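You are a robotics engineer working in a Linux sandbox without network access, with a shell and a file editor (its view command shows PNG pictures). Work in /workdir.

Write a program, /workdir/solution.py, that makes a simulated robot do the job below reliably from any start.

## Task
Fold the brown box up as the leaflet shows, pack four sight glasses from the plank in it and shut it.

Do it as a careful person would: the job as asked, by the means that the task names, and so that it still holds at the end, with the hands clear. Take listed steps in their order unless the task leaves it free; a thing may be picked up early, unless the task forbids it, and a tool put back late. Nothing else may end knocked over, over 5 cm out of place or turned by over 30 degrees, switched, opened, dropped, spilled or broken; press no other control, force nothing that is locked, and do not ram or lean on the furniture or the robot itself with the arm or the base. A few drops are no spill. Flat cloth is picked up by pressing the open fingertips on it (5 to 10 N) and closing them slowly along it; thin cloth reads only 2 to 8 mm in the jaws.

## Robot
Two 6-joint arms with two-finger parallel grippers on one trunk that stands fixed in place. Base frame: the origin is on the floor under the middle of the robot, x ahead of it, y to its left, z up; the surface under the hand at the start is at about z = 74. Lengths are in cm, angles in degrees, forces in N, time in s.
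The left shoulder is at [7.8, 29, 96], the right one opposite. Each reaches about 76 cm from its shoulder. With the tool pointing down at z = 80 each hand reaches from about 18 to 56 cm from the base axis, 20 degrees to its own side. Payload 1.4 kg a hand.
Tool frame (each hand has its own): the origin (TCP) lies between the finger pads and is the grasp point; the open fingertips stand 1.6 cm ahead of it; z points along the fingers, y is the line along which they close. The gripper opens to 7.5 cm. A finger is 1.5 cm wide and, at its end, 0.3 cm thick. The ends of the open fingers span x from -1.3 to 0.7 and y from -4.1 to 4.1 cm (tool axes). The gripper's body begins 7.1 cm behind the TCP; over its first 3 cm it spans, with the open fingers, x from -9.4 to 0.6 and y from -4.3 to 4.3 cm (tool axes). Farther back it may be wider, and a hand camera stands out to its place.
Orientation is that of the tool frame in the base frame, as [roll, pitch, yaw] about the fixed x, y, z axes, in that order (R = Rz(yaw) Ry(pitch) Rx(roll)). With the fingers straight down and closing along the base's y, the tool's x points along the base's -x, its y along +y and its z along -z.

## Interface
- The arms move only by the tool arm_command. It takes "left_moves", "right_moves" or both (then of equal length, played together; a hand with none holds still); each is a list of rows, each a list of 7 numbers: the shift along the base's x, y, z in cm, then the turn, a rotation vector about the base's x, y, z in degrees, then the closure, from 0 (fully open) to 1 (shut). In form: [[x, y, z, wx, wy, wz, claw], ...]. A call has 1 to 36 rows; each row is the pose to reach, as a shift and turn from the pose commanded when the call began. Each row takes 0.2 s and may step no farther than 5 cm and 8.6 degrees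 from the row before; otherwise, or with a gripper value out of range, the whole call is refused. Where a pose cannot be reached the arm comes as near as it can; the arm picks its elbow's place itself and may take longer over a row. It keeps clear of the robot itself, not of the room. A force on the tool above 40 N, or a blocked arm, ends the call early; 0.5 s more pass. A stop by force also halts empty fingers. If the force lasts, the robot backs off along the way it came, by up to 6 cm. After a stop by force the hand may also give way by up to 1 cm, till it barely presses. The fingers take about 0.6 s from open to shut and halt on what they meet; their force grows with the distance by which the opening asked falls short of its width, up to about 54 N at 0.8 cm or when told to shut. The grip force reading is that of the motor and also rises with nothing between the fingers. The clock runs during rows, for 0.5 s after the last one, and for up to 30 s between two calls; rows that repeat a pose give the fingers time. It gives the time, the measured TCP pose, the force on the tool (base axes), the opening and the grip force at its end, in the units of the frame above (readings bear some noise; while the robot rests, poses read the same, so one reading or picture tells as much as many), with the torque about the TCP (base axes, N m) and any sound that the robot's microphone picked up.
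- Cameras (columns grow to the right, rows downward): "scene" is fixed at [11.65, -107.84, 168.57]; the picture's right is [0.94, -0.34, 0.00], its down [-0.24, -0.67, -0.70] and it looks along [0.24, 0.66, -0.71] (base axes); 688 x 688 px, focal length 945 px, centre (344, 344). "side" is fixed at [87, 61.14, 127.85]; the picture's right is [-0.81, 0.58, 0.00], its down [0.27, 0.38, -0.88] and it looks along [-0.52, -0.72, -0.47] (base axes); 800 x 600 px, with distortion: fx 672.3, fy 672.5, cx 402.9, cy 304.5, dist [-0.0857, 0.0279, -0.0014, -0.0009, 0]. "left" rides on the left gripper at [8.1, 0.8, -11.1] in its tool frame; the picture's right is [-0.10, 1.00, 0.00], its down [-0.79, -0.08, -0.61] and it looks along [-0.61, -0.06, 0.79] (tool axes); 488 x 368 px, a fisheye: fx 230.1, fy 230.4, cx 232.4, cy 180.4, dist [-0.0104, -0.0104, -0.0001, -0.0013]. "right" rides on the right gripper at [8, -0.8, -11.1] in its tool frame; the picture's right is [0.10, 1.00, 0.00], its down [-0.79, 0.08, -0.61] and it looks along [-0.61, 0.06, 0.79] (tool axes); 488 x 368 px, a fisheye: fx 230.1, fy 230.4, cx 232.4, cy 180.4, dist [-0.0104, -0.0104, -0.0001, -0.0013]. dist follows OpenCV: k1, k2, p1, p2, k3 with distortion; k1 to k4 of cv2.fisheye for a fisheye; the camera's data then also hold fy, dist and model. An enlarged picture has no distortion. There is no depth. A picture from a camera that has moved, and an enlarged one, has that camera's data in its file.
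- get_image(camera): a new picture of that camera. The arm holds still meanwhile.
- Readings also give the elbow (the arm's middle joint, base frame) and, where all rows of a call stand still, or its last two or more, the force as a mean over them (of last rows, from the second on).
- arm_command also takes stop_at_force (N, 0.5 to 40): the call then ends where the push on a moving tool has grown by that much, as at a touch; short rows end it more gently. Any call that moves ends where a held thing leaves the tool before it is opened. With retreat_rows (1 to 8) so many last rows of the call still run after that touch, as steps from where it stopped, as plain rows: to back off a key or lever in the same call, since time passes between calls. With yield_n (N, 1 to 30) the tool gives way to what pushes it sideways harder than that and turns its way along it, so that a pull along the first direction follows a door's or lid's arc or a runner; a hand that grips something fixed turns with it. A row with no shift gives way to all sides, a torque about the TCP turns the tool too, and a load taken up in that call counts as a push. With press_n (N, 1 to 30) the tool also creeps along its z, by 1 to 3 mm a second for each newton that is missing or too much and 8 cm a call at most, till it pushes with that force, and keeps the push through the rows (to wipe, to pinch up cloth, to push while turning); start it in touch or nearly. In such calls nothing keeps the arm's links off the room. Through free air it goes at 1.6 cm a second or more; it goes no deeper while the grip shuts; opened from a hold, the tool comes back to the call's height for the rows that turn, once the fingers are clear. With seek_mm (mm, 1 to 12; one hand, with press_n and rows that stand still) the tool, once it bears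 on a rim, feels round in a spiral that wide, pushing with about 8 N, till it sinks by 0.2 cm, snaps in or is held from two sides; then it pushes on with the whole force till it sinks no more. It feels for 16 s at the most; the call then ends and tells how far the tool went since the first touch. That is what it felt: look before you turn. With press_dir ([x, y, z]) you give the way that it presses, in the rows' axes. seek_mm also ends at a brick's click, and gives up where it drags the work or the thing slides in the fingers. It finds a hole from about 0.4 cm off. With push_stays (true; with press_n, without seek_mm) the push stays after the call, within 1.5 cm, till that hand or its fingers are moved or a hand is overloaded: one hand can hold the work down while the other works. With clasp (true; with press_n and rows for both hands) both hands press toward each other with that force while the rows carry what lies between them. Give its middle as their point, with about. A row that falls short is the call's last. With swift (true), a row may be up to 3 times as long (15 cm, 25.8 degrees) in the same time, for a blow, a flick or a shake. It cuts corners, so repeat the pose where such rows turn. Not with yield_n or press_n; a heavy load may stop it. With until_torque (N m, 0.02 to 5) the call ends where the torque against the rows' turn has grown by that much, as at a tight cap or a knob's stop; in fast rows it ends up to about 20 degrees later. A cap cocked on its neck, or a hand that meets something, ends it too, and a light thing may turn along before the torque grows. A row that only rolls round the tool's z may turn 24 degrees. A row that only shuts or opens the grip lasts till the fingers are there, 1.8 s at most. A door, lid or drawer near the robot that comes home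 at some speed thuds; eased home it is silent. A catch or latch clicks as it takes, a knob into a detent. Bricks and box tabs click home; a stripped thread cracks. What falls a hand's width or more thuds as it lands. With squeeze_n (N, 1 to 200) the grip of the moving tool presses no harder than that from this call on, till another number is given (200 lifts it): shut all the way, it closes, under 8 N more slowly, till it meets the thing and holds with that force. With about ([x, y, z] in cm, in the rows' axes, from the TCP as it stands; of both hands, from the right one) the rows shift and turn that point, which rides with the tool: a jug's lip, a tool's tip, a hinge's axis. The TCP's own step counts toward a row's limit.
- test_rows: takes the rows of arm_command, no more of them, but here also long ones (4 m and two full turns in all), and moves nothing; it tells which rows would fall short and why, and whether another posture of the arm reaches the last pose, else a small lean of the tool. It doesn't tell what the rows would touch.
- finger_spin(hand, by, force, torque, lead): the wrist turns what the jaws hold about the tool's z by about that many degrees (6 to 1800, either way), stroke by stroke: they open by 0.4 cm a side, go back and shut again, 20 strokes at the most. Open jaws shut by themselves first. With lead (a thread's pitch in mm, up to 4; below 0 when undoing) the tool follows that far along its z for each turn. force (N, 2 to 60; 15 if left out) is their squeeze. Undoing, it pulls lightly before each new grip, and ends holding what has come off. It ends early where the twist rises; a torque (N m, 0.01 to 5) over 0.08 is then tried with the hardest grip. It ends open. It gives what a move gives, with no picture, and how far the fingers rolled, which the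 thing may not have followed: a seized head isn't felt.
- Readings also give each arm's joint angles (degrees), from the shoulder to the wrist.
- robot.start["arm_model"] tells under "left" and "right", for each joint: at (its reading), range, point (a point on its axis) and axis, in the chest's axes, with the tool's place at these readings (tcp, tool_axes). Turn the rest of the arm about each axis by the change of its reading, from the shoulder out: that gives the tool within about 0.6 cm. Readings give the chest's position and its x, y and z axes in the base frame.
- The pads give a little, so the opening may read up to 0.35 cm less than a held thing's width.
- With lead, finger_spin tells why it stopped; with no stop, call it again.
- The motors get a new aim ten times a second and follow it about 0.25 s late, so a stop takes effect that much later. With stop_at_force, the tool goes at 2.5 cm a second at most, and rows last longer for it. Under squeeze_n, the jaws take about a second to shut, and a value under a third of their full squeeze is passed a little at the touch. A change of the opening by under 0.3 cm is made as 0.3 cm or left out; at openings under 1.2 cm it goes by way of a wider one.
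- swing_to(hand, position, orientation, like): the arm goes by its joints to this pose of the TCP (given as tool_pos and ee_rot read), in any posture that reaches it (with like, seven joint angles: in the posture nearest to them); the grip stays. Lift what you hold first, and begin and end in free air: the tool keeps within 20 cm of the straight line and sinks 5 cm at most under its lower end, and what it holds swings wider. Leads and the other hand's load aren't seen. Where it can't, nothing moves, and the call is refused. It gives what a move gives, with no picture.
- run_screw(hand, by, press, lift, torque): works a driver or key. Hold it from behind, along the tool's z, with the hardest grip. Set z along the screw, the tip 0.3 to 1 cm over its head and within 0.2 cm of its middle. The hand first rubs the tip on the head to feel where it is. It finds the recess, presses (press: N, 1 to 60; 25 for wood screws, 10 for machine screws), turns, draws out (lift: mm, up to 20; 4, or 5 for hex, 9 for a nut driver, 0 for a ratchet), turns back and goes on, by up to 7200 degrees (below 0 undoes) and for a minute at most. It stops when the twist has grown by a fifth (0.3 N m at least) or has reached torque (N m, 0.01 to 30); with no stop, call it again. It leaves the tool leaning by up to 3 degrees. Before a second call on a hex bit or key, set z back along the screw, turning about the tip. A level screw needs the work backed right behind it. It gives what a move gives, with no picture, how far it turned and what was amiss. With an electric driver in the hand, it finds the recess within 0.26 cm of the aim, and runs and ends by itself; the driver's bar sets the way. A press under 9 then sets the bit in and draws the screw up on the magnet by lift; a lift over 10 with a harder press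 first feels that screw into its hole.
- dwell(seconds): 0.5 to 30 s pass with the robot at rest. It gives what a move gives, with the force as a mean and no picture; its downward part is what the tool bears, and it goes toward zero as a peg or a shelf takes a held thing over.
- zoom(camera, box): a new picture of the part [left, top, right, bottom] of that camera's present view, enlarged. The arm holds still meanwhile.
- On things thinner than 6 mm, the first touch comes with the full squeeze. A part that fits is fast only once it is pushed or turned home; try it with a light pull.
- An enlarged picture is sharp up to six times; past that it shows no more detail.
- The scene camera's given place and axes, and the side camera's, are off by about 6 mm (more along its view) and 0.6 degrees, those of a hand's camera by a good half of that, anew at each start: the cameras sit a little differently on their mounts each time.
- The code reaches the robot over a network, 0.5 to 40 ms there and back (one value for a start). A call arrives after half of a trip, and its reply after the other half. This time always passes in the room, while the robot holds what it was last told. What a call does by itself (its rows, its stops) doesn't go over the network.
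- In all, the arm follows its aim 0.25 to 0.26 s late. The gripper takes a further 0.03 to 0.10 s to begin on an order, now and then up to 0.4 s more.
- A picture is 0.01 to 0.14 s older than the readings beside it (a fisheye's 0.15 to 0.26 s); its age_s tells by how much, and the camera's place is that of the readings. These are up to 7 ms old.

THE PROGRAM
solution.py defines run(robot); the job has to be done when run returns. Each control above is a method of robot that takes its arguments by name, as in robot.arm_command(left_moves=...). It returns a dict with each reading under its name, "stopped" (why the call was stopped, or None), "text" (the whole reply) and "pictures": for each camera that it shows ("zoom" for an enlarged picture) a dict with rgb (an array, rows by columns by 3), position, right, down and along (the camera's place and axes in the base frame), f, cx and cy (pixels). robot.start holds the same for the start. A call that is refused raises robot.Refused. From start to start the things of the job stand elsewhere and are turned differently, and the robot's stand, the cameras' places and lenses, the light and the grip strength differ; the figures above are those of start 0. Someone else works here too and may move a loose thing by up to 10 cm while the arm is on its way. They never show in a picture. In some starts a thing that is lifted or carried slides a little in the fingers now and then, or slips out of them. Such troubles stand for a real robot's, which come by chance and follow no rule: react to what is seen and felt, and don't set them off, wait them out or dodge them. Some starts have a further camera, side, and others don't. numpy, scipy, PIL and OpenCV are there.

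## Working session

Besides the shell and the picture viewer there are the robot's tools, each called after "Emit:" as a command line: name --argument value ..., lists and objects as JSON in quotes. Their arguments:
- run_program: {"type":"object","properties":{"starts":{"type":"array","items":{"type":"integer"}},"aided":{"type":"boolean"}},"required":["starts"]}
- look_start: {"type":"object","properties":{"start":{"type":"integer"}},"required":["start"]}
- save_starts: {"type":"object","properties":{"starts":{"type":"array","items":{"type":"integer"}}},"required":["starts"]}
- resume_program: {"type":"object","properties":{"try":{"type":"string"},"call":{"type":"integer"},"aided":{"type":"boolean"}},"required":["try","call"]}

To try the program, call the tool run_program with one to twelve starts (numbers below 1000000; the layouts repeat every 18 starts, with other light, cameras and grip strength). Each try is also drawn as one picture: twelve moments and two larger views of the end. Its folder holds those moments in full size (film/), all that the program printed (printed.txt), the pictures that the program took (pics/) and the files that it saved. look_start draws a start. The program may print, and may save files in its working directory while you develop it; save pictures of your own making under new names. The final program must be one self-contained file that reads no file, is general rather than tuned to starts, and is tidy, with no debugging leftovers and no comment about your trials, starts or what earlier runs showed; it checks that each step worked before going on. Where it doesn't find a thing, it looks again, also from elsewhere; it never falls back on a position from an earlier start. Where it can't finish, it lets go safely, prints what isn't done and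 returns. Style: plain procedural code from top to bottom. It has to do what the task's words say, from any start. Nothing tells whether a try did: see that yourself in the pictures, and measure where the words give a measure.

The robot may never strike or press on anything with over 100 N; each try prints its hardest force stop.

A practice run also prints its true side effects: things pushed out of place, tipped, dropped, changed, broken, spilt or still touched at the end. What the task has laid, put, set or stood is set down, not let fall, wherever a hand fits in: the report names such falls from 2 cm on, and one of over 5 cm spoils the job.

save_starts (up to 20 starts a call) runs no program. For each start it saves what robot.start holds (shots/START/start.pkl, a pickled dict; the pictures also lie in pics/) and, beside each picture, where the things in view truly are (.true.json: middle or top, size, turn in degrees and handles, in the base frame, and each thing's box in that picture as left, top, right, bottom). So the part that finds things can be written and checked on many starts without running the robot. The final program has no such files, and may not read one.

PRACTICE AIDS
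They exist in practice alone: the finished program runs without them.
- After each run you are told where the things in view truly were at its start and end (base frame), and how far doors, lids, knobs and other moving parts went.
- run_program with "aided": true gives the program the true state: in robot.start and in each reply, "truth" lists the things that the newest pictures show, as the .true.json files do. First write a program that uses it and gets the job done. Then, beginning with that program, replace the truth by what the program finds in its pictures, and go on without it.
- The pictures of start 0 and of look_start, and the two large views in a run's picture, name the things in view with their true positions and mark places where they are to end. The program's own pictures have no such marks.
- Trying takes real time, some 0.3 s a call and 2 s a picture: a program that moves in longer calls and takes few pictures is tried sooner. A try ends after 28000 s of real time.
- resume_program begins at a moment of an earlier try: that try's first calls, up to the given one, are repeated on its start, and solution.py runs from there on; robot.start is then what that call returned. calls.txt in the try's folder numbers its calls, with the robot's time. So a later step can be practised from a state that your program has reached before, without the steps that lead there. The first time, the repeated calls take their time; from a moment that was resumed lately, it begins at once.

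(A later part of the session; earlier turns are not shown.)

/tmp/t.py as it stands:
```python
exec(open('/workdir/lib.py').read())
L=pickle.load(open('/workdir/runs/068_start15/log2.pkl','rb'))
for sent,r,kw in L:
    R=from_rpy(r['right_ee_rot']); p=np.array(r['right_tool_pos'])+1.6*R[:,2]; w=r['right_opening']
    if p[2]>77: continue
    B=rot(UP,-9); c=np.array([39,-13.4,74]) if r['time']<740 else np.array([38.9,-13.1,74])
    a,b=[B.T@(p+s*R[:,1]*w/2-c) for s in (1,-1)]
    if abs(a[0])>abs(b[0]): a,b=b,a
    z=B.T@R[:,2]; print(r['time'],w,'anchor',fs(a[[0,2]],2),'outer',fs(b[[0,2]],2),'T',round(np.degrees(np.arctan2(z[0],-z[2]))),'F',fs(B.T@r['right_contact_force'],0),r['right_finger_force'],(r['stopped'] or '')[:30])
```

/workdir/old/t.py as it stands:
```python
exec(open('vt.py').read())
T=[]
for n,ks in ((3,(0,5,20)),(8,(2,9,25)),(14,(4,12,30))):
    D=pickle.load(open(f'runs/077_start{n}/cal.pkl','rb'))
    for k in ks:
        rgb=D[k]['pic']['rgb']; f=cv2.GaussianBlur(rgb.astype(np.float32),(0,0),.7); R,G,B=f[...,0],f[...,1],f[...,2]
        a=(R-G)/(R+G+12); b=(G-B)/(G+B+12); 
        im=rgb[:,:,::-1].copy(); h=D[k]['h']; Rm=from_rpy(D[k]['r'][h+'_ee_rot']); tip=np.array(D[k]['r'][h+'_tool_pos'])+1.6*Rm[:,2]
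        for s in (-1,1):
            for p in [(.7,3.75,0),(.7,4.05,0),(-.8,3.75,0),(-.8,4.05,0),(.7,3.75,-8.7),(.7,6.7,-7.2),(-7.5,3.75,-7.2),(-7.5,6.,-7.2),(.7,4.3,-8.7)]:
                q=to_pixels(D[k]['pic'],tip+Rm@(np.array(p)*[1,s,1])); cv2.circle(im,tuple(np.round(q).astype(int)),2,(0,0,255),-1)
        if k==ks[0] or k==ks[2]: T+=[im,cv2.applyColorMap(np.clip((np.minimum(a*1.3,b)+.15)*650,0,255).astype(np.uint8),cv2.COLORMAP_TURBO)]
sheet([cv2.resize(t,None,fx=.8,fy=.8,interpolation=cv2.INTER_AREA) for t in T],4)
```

```bash
cd /workdir && cat p3.py && cat t.py
```

```text
# ------------------------------------------------------------------------------------- planning where the arms go

def path_room(hand, q, w, card):
    """For postures: the room to the arm's own limits, the other arm, the table's things, the box, and ahead."""
    b = balls(hand, q, w)
    return np.stack([reach_room(hand, q), arm_gap(hand, q, w), (b[..., 2] - BALL_RADIUS).min(-1) - TABLE - 5,
                     (card.query(b, distance_upper_bound=8)[0] - BALL_RADIUS).min(-1),
                     58 - (b[..., 0] + BALL_RADIUS).max(-1)], -1).clip(max=2)


def go(hand, p, R, w=None):
    """Take the hand to a pose through free air, by its joints and round whatever is in the way."""
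    steer_by(hand, ZERO)
    aim, card = S.aim[hand], cKDTree(in_room(S.box, FACE, FACE_PANEL))
    w = aim['w'] if w is None else w
    widest = max(w, opening(hand))
    ends = np.array([motors_for(hand, aim['p'], aim['R']), motors_for(hand, p, R)])
    ends[:, 2] = np.maximum(ends[:, 2], ELBOW_KINK + 12 - S.error[hand][2])
    room_at_ends = path_room(hand, ends, widest, card)
    chance, best, least = np.random.default_rng(0), None, np.inf
    corners = np.linspace(*ends, 4)
    for scatter, count in ((0, 1), (8, 30), (20, 60), (35, 60), (12, 40), (6, 40)):
        routes = np.repeat([corners if scatter > 15 or best is None else best], count, 0).astype(float)
        routes[:, 1:3] += scatter * (chance.normal(size=(count, 1, 6)) + .5 * chance.normal(size=(count, 2, 6)))
        q = np.concatenate([np.linspace(routes[:, i], routes[:, i + 1], 12, axis=1) for i in range(3)], 1)
        needed = np.min([room + .1 * np.abs(q - end).max(-1)[..., None] for end, room in zip(ends, room_at_ends)], 0)
        lack = (np.minimum(needed, 2) - path_room(hand, q, widest, card)).max((1, 2)).clip(0)
        cost = norm(np.diff(routes, axis=1)).sum(1) + 300 * lack
        if cost.min() < least:
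            best, least, short = routes[np.argmin(cost)], cost.min(), lack[np.argmin(cost)]
        if short < .4:
            break
    if short > 1.3 or room_at_ends[1, 1] < .3:
        raise Trouble(f'there is no free way for the {hand} hand')
    length = np.r_[0, np.cumsum(np.abs(np.diff(best, axis=0)).max(1) + 1e-6)]
    stops = np.linspace(0, length[-1], int(length[-1] / 4.5) + 2)[1:]
    q = np.array([np.interp(stops, length, joint) for joint in best.T]).T
    move(hand, *(dict(p=p, R=R, w=w, F=ZERO, bias=np.zeros(6)) for p, R in zip(*pose_at(hand, q))), step=4.4, turn=8.4)


def hover(hand, waypoint):
    """Go to a waypoint through free air and settle on it."""
    at = waypoint.get('at', ZERO)
    go(hand, waypoint['p'] - waypoint['R'] @ at, waypoint['R'], waypoint.get('w'))
    steer_by(hand, at)
    trim(hand)


def tip_poses(waypoints):
    return (np.array([x['p'] - x['R'] @ x.get('at', ZERO) for x in waypoints]), np.array([x['R'] for x in waypoints]))


def choose(hand, waypoints_for, choices, enough=4):
    """The first choice whose waypoints leave the arm enough room, or else the roomiest."""
    rooms = []
    for choice in choices:
        waypoints = waypoints_for(choice)
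        q = motors_for(hand, *tip_poses(waypoints))
        rooms.append(min(reach_room(hand, q).min(), 1.5 * arm_gap(hand, q, waypoints[0].get('w', OPEN)).min()))
    return choices[np.argmax(np.minimum(rooms, enough))]


def viewpoint(target, azimuth, height, distance, roll=0):
    """A waypoint from which the hand's camera looks at a target past the open fingers."""
    R = tool(azimuth + roll, (azimuth + 180, 90 - height))
    R = R @ rot(EY, 12)
    return dict(p=target - distance * R @ rot(EY, -12) @ UP - R @ [8, 0, -12.7], R=R, w=OPEN)


def watch(hand, target, azimuths, heights=(55, 68, 42), distances=(36, 42, 30)):
    """Stand off and look at a target from the first of these sides that the arm can get to."""
    card = cKDTree(in_room(S.box, FACE, FACE_PANEL))
    ways = [viewpoint(target, azimuth, height, distance, roll) for azimuth, distance, height, roll
            in product(azimuths, distances, heights, (0, 40, -40))]
    q = motors_for(hand, *tip_poses(ways))
    room = np.min([reach_room(hand, q) - 3, arm_gap(hand, q, OPEN) - 2, path_room(hand, q, OPEN, card).min(-1)], 0)
    way = ways[np.argmax(room)]
    go(hand, way['p'], way['R'], OPEN)


def park(hand):
    """Take the hand out of the other's way."""
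    go(hand, BASE[hand] * [1, 1.5, 1] + [24, 0, 0], tool(180))


# -------------------------------------------------------------------------- finding the blank, calibrating the arms

ERROR_SPREAD = np.repeat([3, 1.2, .25, .35], [6, 3, 3, 3])  # joints' offsets, the arm's place, mount's shift and turn
FREE_POSE = dict(x=3, y=3, z=3, psi=6, pitch=8, roll=8)
FINGER_POINTS = np.array([[.65, -3.9, 0], [.65, 3.9, 0]])


def find_blank():
    """Find the flat blank with the scene camera; if the arms hide it, put them aside and look with all cameras."""
    cameras = ['scene']
    for _ in range(2):
        views = look(*cameras)
        tries = [fit(views, x, ON_TABLE) for x in search(views, dict(S.box, x=42, y=-12, z=0, psi=0), 34, 180)[:6]]
        box, _, sure = max(tries, key=lambda t: (t[2], cover(views, t[0])))
        if sure:
            S.box = box
            return
        for hand in HANDS:
            park(hand)
    raise Trouble('the flat box is nowhere to be seen')


def survey_poses(hand, count):
    """Poses from which the hand's camera sees the blank, as unlike each other as can be."""
    target = point(0, -8 if hand == 'right' else 3, 0)
    ways = [viewpoint(target, azimuth, height, 27, roll) for height, azimuth, roll
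            in product((75, 58, 45), range(0, 360, 30), (0, 45, -45, 90, -90))]
    q = motors_for(hand, *tip_poses(ways))
    room = np.minimum(reach_room(hand, q) - 3, path_room(hand, q, OPEN, cKDTree([ZERO])).min(-1))
    good = list(np.flatnonzero((room >= min(2, np.sort(room)[-3 * count])) & (q[:, 1] > -25)))
    chosen = good[:1]
    while len(chosen) < count:
        chosen.append(max(good, key=lambda i: norm((q[chosen] - q[i]) * [1.5, 1, 1, 1, 1.5, .6]).min()))
    return [ways[i] for i in sorted(chosen, key=lambda i: q[i, 5])]


def fingertip_pixels(views):
    """Where the open fingers' points are in a hand's pictures: they stay grey while the background changes."""
    view, colour = views[0], blur(np.mean([np.minimum(v['colour'], .2) for v in views], 0), .5)
    p, R = view['read']
    tips = []
    for x, y in np.int32(to_pixels(view, true_camera(view['name'], view['picture'], view['read'], np.zeros(15)),
                                   p + FINGER_POINTS @ R.T)):
        patch = colour[y - 22:y + 30, x - 22:x + 22]
        grey = np.uint8(patch < (np.median(patch[:8]) + np.percentile(patch, 3)) / 2)
        labels = cv2.connectedComponents(grey)[1]
        rows, columns = np.nonzero(labels == np.argmax(np.bincount(labels[grey > 0])))
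        top = rows <= rows.min() + 1
        tips.append([x - 21.5 + columns[top].mean(), y - 22 + rows.min()])
    return np.array(tips)


def solve_errors(sightings):
    """The errors of arms and cameras, and the blank's place, that best explain how each view showed the blank."""
    names = (*HANDS, 'scene')
    firsts = {hand: next(view for view, _, _ in sightings if view['name'] == hand) for hand in HANDS}
    tips = {hand: fingertip_pixels([view for view, _, _ in sightings if view['name'] == hand]) for hand in HANDS}

    def unpack(values):
        errors = dict(zip(names, values[3:].reshape(3, 15) * ERROR_SPREAD * [[1], [1], [2.5]]))
        return dict(S.box, x=values[0], y=values[1], psi=values[2]), errors

    def misfit(values):
        box, errors = unpack(values)
        (B, origin), parts = box_frame(box), []
        for view, seen, whiten in sightings:
            position, axes = true_camera(view['name'], view['picture'], view['read'], errors[view['name']])
            Q = view['camera'][1] @ axes.T
            shown = frame_numbers(Q @ B, view['camera'][0] + Q @ (origin - position))
            parts.append(whiten @ [(shown[key] - seen[key] + 180) % 360 - 180 for key in FREE_POSE])
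        for hand, view in firsts.items():
            p, R = view['read']
            camera = true_camera(hand, view['picture'], view['read'], errors[hand] * (np.arange(15) >= 9))
            parts.append((to_pixels(view, camera, p + FINGER_POINTS @ R.T) - tips[hand]).ravel() / 1.2)
        return np.concatenate([*parts, values[3:]])

    start = np.r_[S.box['x'], S.box['y'], S.box['psi'], np.zeros(45)]
    result = least_squares(misfit, least_squares(misfit, start, max_nfev=8).x, loss='soft_l1', f_scale=2, max_nfev=12)
    return *unpack(result.x), norm(result.fun[:6 * len(sightings)].reshape(-1, 6))


def sighting(view):
    """The blank's pose as one view shows it, and the matrix that weighs a misfit of it; None if it does not."""
    for start in search([view], S.box, 7, 10)[:3]:
        box, covariance, sure = fit([view], start, FREE_POSE, (22, 14, 8, 5, 3, 3))
        if sure:
            return view, box, np.linalg.cholesky(np.linalg.inv(covariance)).T
    return None


def calibrate():
    """Look at the flat blank from many postures and work out how far the arms and cameras are from their readings."""
    for _ in range(3):
        find_blank()
        park('left')
        views = []
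        for hand in ('right', 'left'):
            for way in survey_poses(hand, 6):
                go(hand, way['p'], way['R'], OPEN)
                views += look(hand)
            if hand == 'right':
                park(hand)
        views += look('scene')
        sightings = [found for found in map(sighting, views) if found]
        if min(sum(view['name'] == hand for view, _, _ in sightings) for hand in HANDS) < 4:
            continue
        box, errors, misfits = solve_errors(sightings)
        if np.sort(misfits)[-2] < 6:
            S.box, S.error = box, errors
            for view in views:
                view['camera'] = true_camera(view['name'], view['picture'], view['read'], errors[view['name']])
            for hand in HANDS:
                p, R = pose_at(hand, S.motors[hand])
                S.aim[hand] = dict(S.aim[hand], p=p, R=R)
            map_table(views)
            return
    raise Trouble('the arms cannot be calibrated on the flat box')


MAP_ORIGIN, MAP_STEP, MAP_SHAPE = np.array([5., -85.]), .5, (150, 270)


def map_table(views):
    """Note where the table's near edge runs and how far each spot of the table is from other things."""
    cells = np.stack([*np.indices(MAP_SHAPE) * MAP_STEP + MAP_ORIGIN[:, None, None], np.full(MAP_SHAPE, TABLE)], -1)
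    bare, seen = np.zeros(MAP_SHAPE), np.full(MAP_SHAPE, 1e-6)
    for view in views:
        pixels = to_pixels(view, view['camera'], cells)
        weight = sample(cv2.erode(1 - view['blind'], np.ones((5, 5))), pixels) / norm(cells - view['camera'][0]) ** 2
        weight *= 16 if view['name'] == 'scene' else 1
        bare += weight * sample(cv2.erode(view['table'], np.ones((3, 3))), pixels)
        seen += weight
    free = bare > .5 * seen
    middle = np.abs(cells[0, :, 1] - S.box['y']) < 30
    S.edge = np.percentile(cells[np.argmax(free, 0), 0, 0][middle & free.any(0)], 20) - MAP_STEP
    free |= cKDTree(in_room(S.box, FACE, FACE_PANEL)).query(cells)[0] < 2.2
    free |= cells[..., 0] < S.edge + 1.5
    S.clear = cv2.distanceTransform(np.uint8(free), cv2.DIST_L2, 5) * MAP_STEP


def clearance(points):
    """How far points are from the other things on the table, seen from above."""
    return sample(S.clear, (points[..., 1::-1] - MAP_ORIGIN[::-1]) / MAP_STEP + .5)


def begin(robot):
    S.robot, S.reading, S.heard = robot, robot.start, ''
    S.error = {name: np.zeros(15) for name in (*HANDS, 'scene')}
    S.box = dict(x=0., y=0., z=-TABLE, psi=0., pitch=0., roll=0., **dict.fromkeys(PANELS, 0.))
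    S.aim, S.sent, S.motors = {}, {}, {}
    for hand in HANDS:
        take_over(hand, OPEN)
import glob,pickle,json,time,sys
for f in ('p1.py','p2.py','p3.py'): exec(compile(open('/workdir/'+f).read(),f,'exec'))
np.set_printoptions(precision=2,suppress=True,linewidth=170)
S.error={n:np.zeros(15) for n in (*HANDS,'scene')}
FLAT=dict(x=0.,y=0.,z=0.,psi=0.,pitch=0.,roll=0.,**dict.fromkeys(PANELS,0.))
def fs(v,n=1): return ' '.join(f'{x:.{n}f}' for x in v)
def draw(view,x,txt='',s=1.):
    im=cv2.resize(view['picture']['rgb'][:,:,::-1],None,fx=s,fy=s,interpolation=cv2.INTER_CUBIC); i,px,n=outline(view,x)
    if len(i):
        ok,d=card_edges(view,px,n,2)
        for p,k in zip(px,ok): cv2.circle(im,tuple(np.round((p*s-.5)*8).astype(int)),6,(255,255,0) if k else (0,0,255),-1,shift=3)
    cv2.putText(im,txt,(5,im.shape[0]-8),0,.45,(0,255,255),1); return im
def sheet(T,c=4):
    h,w=T[0].shape[:2]; T=[cv2.resize(t,(w,h),interpolation=cv2.INTER_AREA) for t in T]
    T=T+[T[0]*0]*(-len(T)%c); cv2.imwrite('/workdir/view/a.png',np.vstack([np.hstack(T[i:i+c]) for i in range(0,len(T),c)]))
def shot(n):
    s=pickle.load(open(f'/workdir/shots/{n}/start.pkl','rb')); th={t['name']:t for f in glob.glob(f'/workdir/shots/{n}/pics/*.true.json') for t in json.load(open(f))['things']}
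    return s,th
```

```bash
cd /workdir && cat lib.py
```

```text
import numpy as np, cv2, pickle, time, re
from scipy.spatial.transform import Rotation as Rot
np.set_printoptions(precision=2,suppress=True,linewidth=170)
TABLE=74.0
UP=np.array([0,0,1.]); EX=np.array([1.,0,0]); EY=np.array([0,1.,0]); Z3=np.zeros(3); Z6=np.zeros(6)
HANDS=('left','right')
class S: pass
def unit(v):
    v=np.asarray(v,float); return v/np.linalg.norm(v)
def rot(axis,deg):
    x,y,z=unit(axis); K=np.array([[0,-z,y],[z,0,-x],[-y,x,0]]); a=np.radians(deg)
    return np.eye(3)+np.sin(a)*K+(1-np.cos(a))*K@K
def rotvec(R): return np.degrees(Rot.from_matrix(R).as_rotvec())
def from_rpy(a): return Rot.from_euler('xyz',a,degrees=True).as_matrix()
def sind(a): return np.sin(np.radians(a))
def cosd(a): return np.cos(np.radians(a))
FLIP=np.diag([-1.,1,-1])
def ik(h,tip,R):
    s=1 if h=='left' else -1
    W=np.asarray(tip)-18.23*R[:,2]-4.4*R[:,0]
    d=W[:2]-[6,30*s]; a=np.degrees(np.arctan2(d[1],d[0]))
    M=rot(UP,-a)@R@FLIP
    pit,rol,yw=np.degrees([np.arctan2(M[0,2],M[2,2]),-np.arcsin(np.clip(M[1,2],-1,1)),np.arctan2(M[1,0],M[1,1])])
    r=np.hypot(*d)-2+7.4*sind(pit); z=W[2]-96+7.4*cosd(pit)
    L1,L2=26.4,np.hypot(24.5,6); c=(r*r+z*z-L1*L1-L2*L2)/(2*L1*L2)
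    if abs(c)>1: return None
    b=np.arccos(c)
    q2=np.degrees(np.arctan2(r,z)-np.arctan2(L2*np.sin(b),L1+L2*np.cos(b)))
    q3=np.degrees(b+np.arctan2(6,24.5))
    return np.array([a,q2,q3,pit-q2-q3+180,rol,yw])
def fk(h,q):
    s=1 if h=='left' else -1
    Z=rot(UP,q[0]); b=np.array([6,30*s,96.]); sh=b+2*Z[:,0]
    A=Z@rot(EY,q[1]); el=sh+26.4*A[:,2]; B=Z@rot(EY,q[1]+q[2]-90); j4=el+B@[24.5,0,6]
    C=Z@rot(EY,q[1]+q[2]+q[3]-180); W=j4-7.4*C[:,2]; M=C@rot(EX,q[4])@rot(UP,q[5]); R=M@FLIP
    return W+18.23*R[:,2]+4.4*R[:,0],R,np.array([b,sh,el,j4,W,W]),np.array([UP,Z[:,1],Z[:,1],Z[:,1],C[:,0],M[:,2]]),(C,B,A)
STIFF=np.array([260,470,330,16,18,13.])
def deflect(h,x):
    """command that leaves the point `at` of the tool at p while force F acts on it"""
    R=x['R']; tip=x['p']-R@x['at']; q=ik(h,tip,R)
    if q is None: return tip,R
    _,_,pts,ax,_=fk(h,q)
    tau=np.sum(ax*np.cross((x['p']-pts)/100,x['F']),1)
    return fk(h,q-np.degrees(tau/STIFF)+x['bias'])[:2]
LO=np.array([-140,-88,2,-88,-88,-118.]); HI=np.array([140,118,175,88,88,118.])
def margin(h,tip,R):
    q=ik(h,tip,R)
    if q is None: return -99
    pts=np.asarray(tip)+(np.array([[8.1,0,-12.7],[-4.4,0,-14],[-4.4,0,-20],[-9.4,0,-9.5]])@R.T)
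    d=np.linalg.norm(np.maximum(np.abs(pts-[4.1,0,82.3])-[12.2,43,2.6],0),axis=1)-[2.5,4,5,2.5]
    return min(np.minimum(q-LO,HI-q).min(),(q[2]-13.8-10)/3,d.min())
CAPS=[(0,[-.2,0,1.2],[-1.2,0,-5],.5),(0,[-.5,0,-6],[-9.5,0,-6],1.2),(0,[1,3.9,-8.7],[-9.5,4.2,-7.3],.6),(0,[1,-3.9,-8.7],[-9.5,-4.2,-7.3],.6),
(0,[-4.4,0,-10],[-4.4,0,-16.6],2.9),(0,[-2,0,-11.2],[9,0,-12],1.),(1,[0,0,0],[.5,0,-7.9],3.3),(1,[2.6,0,-5],[7.2,0,-7.1],3.3),(2,[-24.5,0,.5],[.5,0,0],4.1),(3,[0,0,0],[0,0,-26],4.5)]
CP=np.array([np.linspace(c[1],c[2],9) for c in CAPS]); CF=[c[0] for c in CAPS]; CR=np.repeat([c[3] for c in CAPS],9)
def balls(h,tip,R):
    q=ik(h,tip,R)
    if q is None: return None
    _,_,pts,_,(C,B,A)=fk(h,q)
    fr=[(tip-1.6*R[:,2],R),(pts[3],C),(pts[3],B),(pts[2],A)]
    return np.vstack([fr[f][0]+c@fr[f][1].T for f,c in zip(CF,CP)])
def gap(l,r):
    a,b=balls('left',*l[:2]),balls('right',*r[:2])
    if a is None or b is None: return 99
    return (np.linalg.norm(a[:,None]-b[None],axis=2)-CR[:,None]-CR[None]).min()
def tool(cam_az,lean_az=0,lean=0):
    """fingers down, camera side toward azimuth cam_az, then the tips swung toward lean_az by lean"""
    R=rot(UP,cam_az)@np.diag([1.,-1,-1])
    return rot(rot(UP,lean_az)@[0,-1,0],lean)@R
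def init(robot):
    S.robot=robot; S.r=robot.start; S.aim={}; S.sent={}
    for h in HANDS:
        S.sent[h]=meas(h); o=S.r[h+'_opening']
        S.aim[h]=dict(p=meas(h)[0],R=meas(h)[1],w=7.5 if o>7.2 else o,F=Z3,at=Z3,bias=Z6)
    S.log=[]; S.T={}; upd(robot.start); S.pics=dict(robot.start.get('pictures') or {})
    if 'scene' not in S.pics:
        r=robot.get_image(camera='scene'); upd(r); S.pics.update(r['pictures'])
    if 'Fake' not in str(robot):
        if 'side' not in S.pics and S.r['time']>0:
            try: r=robot.get_image(camera='side'); upd(r); S.pics.update(r['pictures'])
            except robot.Refused: pass
        pickle.dump(dict(robot.start,pictures=S.pics,truth=list(S.T.values())),open('resume.pkl','wb'))
def upd(r):
    for t in r.get('truth') or []: S.T[t['name'].replace('brown box ','')]={**t,'when':S.r['time']}
def meas(h):
    R=from_rpy(S.r[h+'_ee_rot']); return np.array(S.r[h+'_tool_pos'])+1.6*R[:,2],R
def W(p=None,R=None,w=None,F=None,at=None,n=None,bias=None):
    return {k:(np.asarray(v,float) if k!='n' else v) for k,v in dict(p=p,R=R,w=w,F=F,at=at,n=n,bias=bias).items() if v is not None}
def blend(a,b,t):
    o={k:a[k]+(b[k]-a[k])*t for k in ('p','w','F','at','bias')}
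    o['R']=Rot.from_rotvec(rotvec(b['R']@a['R'].T)*t,degrees=True).as_matrix()@a['R']
    return o
def rows_for(h,ways,step,turn):
    a=S.aim[h]; out=[]
    for w in ways:
        b={**a,**w}
        ca,cb=[deflect(h,x) for x in (a,b)]
        n=max(w.get('n',1),int(np.ceil(max(np.linalg.norm(cb[0]-ca[0])/step,np.linalg.norm(rotvec(cb[1]@ca[1].T))/turn)-1e-6)))
        out+=[blend(a,b,k/n) for k in range(1,n+1)]; a=out[-1]
    return out
def where():
    import traceback; return ' '.join(f'{f.name}:{f.lineno}' for f in traceback.extract_stack() if 'solution' in f.filename and f.name not in ('where','move','mv'))
def move(left=None,right=None,step=3.5,turn=7.5,**kw):
    seq={h:rows_for(h,w,step,turn) for h,w in (('left',left),('right',right)) if w}
    n=max(len(v) for v in seq.values())
    for h in seq: seq[h]+=[seq[h][-1]]*(n-len(seq[h]))
    cmd={h:[deflect(h,x) for x in seq[h]] for h in seq}
    for h in seq:
        m=[margin(h,p,R) for p,R in cmd[h]]
        if min(m)<1.5: print('UNREACH',h,np.argmin(m),len(m),round(min(m),1),where())
    m=[gap(*[cmd[h][i] if h in seq else S.sent[h] for h in HANDS]) for i in range(n)]
    if min(m)<0.7: print('UNREACH gap',np.argmin(m),n,round(min(m),1),where())
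    i=0; big=3 if kw.get('swift') else 1
    while i<n:
        j=i
        while j<min(len(cmd[h]),i+36):
            prev={h:cmd[h][j-1] if j>i else S.sent[h] for h in seq}
            if any(np.linalg.norm(cmd[h][j][0]-prev[h][0])>4.5*big or np.linalg.norm(rotvec(cmd[h][j][1]@prev[h][1].T))>8.5*big for h in seq):
                for h in seq:
                    (p0,R0),(p1,R1)=prev[h],cmd[h][j]
                    cmd[h].insert(j,((p0+p1)/2,Rot.from_rotvec(rotvec(R1@R0.T)/2,degrees=True).as_matrix()@R0)); seq[h].insert(j,seq[h][j])
                n+=1
            else: j+=1
        a={}
        for h in seq:
            p0,R0=S.sent[h]
            a[h+'_moves']=[[*map(float,(p-1.6*R[:,2])-(p0-1.6*R0[:,2])),*map(float,rotvec(R@R0.T)),float(np.clip(1-x['w']/7.5,0,1))] for (p,R),x in zip(cmd[h][i:j],seq[h][i:j])]
        S.r=S.robot.arm_command(**a,**kw)
        for h in seq: S.sent[h]=cmd[h][j-1]; S.aim[h]=seq[h][j-1]
        S.log.append((dict(S.sent),{k:v for k,v in S.r.items() if k not in ('text','pictures')},kw)); pickle.dump(S.log,open('log2.pkl','wb'))
        extra=[k for k in S.r if not k.startswith(('left_','right_','chest','stopped')) and k not in ('text','time','pictures','truth') and 'allow a turn' not in k and 'so far' not in k]
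        for l in S.r.get('text','').splitlines():
            if re.search('click|thud|crack|heard|sound',l): print('   SOUND',l[:90])
        if extra: print('   note',{k:str(S.r[k])[:80] for k in extra})
        if any('reach' in k for k in extra): raise RuntimeError('reach')
        if S.r['stopped']:
            print('STOP',S.r['stopped'][15:23],'limit' if 'limit' in S.r['stopped'] else S.r['stopped'][31:50],end=' ')
            for h in (HANDS if 'limit' in S.r['stopped'] else seq): S.sent[h]=meas(h)
            if 'left the tool' in S.r['stopped']:
                i+=max(0,int(re.search(r'row (\d+)',S.r['stopped']).group(1))-1); continue
            for h in (HANDS if 'limit' in S.r['stopped'] else seq): S.aim[h]={**S.aim[h],'p':here(h),'R':meas(h)[1],'F':Z3,'bias':Z6}
            break
        i=j
    return S.r
def mv(h,ways,**kw): return move(**{h:ways},**kw)
def box_truth():
    t=S.T['brown box']; S.c=np.array([*t['centre'][:2],TABLE]); S.psi=(t['yaw']%360)-180
    if False:
        d=np.array(S.T['wall top']['pivot'])-S.c; a=np.degrees(np.arctan2(d[1],d[0]))-90
        if abs(a-S.psi)<1: S.psi=(a+S.psi)/2
    S.B=rot(UP,S.psi)
def P(u,v,z): return S.c+S.B@[u,v,z]
def V(u,v,z): return S.B@[u,v,z]
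def Tl(cam_az,lean_az=0,lean=0): return S.B@tool(cam_az,lean_az,lean)
def fs(v,n=1): return ' '.join(f'{x:.{n}f}' for x in v)
def show(tag,h):
    p,R=meas(h); a=S.aim[h]
    print(f'{tag} {h[0]}',fs(loc(h),2),'|e',fs(S.B.T@(here(h)-a['p'])),'|r',fs(S.B.T@rotvec(R@a['R'].T),0),'|F',fs(F(h),0),'|',S.r[h+'_opening'],S.r[h+'_finger_force'])
def proj(p,X):
    d=np.asarray(X)-p['position']; z=d@p['along']
    return np.array([p['cx']+p['f']*(d@p['right'])/z,p['cy']+p['f']*(d@p['down'])/z])
def snap(tag,X=None,half=20,cam='scene'):
    if X is None: X=P(0,0,3)
    p=S.pics[cam]; c=proj(p,X); s=half*p['f']/np.linalg.norm(np.asarray(X)-p['position'])
    H,Wd=p['rgb'].shape[:2]
    r=S.robot.zoom(camera=cam,box=[int(v) for v in [max(0,c[0]-s),max(0,c[1]-s),min(Wd,c[0]+s),min(H,c[1]+s)]])
    upd(r); report(tag,r); return r
def pic(tag,cam):
    r=S.robot.get_image(camera=cam); upd(r); report(tag,r); return r
SHORT={'right':'N','left':'F','front':'f','back':'b','side':'S','ear':'E','wall':'W','lid':'L','wing':'w','flap':'t','top':'T','inner':'I'}
def report(tag,r):
    o=[]
    for t in r.get('truth') or []:
        n=t['name'].replace('brown box ','')
        if 'now' in t and abs(t['now'])>0.5: o.append(f"{''.join(SHORT.get(x,x) for x in n.split())} {t['now']:.0f}")
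        if n=='brown box': o.append(f"box {t['centre'][0]} {t['centre'][1]} {t['yaw']%360-180:.0f}"+(f" tilt {t['tilt']}" if t['tilt'] else ''))
    print('==',tag,'; '.join(o))
def loc(h): return S.B.T@(here(h)-S.c)
def F(h): return S.B.T@S.r[h+'_contact_force']
def here(h):
    p,R=meas(h); return p+R@S.aim[h]['at']
def force(h): return np.array(S.r[h+'_contact_force'])
def trim(h,tol=.15,n=3):
    for i in range(n):
        a=S.aim[h]
        if np.linalg.norm(here(h)-a['p'])<tol: break
        qa,qm=ik(h,a['p']-a['R']@a['at'],a['R']),ik(h,*meas(h))
        if qa is None or qm is None: break
        mv(h,[W(bias=a['bias']+np.clip(qa-qm,-3,3))])
def touch(h,level=4.,dz=.2,n=14):
    f0=force(h)[2]
    for i in range(n):
        mv(h,[W(S.aim[h]['p']-dz*UP)])
        if force(h)[2]-f0>level and here(h)[2]-S.aim[h]['p'][2]>.05: return True
    print('no touch'); return False
def push(h,want,n=4,tol=2.5):
    """bring the force on the tool to `want` where it stands"""
    mv(h,[W(here(h),F=want,n=3)])
    for i in range(n):
        d=want-force(h)
        if np.linalg.norm(d)<tol: break
        mv(h,[W(here(h),F=S.aim[h]['F']+.6*d,n=2)])
def land(h,p,R,w,at=Z3,high=4):
    mv(h,[W(p+high*UP,R,w,Z3,at,bias=Z6),W(p+1.0*UP)]); trim(h); return touch(h)
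def floc(h,side):
    p,R=meas(h); return S.B.T@(p+R[:,1]*side*S.r[h+'_opening']/2-S.c)
def crease(th): return np.interp(th,[0,15,180],[0,15,81])*.2
def drag(h,to):
    land(h,P(0,-5,.3),Tl(270),7.5); push(h,8*UP); p=S.aim[h]['p']; f=S.aim[h]['F']; d=np.r_[to-S.c[:2],0]
    mv(h,[W(F=f-5*unit(d)),W(p+d)],step=.7); mv(h,[W(F=Z3),W(S.aim[h]['p']+7*UP)]); snap('drag'); box_truth()
    if 'Fake' in str(S.robot): S.c=np.r_[to,74]; S.T['brown box']['centre']=[*to,74]
def load_offset(h):
    R=meas(h)[1]; M=np.array(S.r[h+'_moment'])*100+np.cross(-1.6*R[:,2],force(h))
    return np.cross(UP,M)/max(5,force(h)[2])
def repoint(h,at):
    a=S.aim[h]; S.aim[h]={**a,'p':a['p']+a['R']@(at-a['at']),'at':at}
def opening(h): return S.r[h+'_opening']
def grip(h): return S.r[h+'_finger_force']
def go(h,p,R,w=None,via=()):
    a=S.aim[h]; q=[ik(h,a['p']-a['R']@a['at'],a['R']),*[ik(h,*x) for x in via],ik(h,p,R)]; repoint(h,Z3); ways=[]
    for a,b in zip(q,q[1:]):
        n=int(np.abs(b-a).max()/7)+1
        ways+=[W(*fk(h,a+(b-a)*k/n)[:2],w,Z3,bias=Z6) for k in range(1,n+1)]
    mv(h,ways,step=4.4,turn=8.4)
def park(h):
    s=1 if h=='left' else -1; repoint(h,Z3); p=S.aim[h]['p']
    if p[2]<TABLE+12: mv(h,[W(np.r_[p[:2],TABLE+12],F=Z3,bias=Z6)])
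    go(h,np.array([34,22 if s>0 else -46,96.]),tool(180))
```

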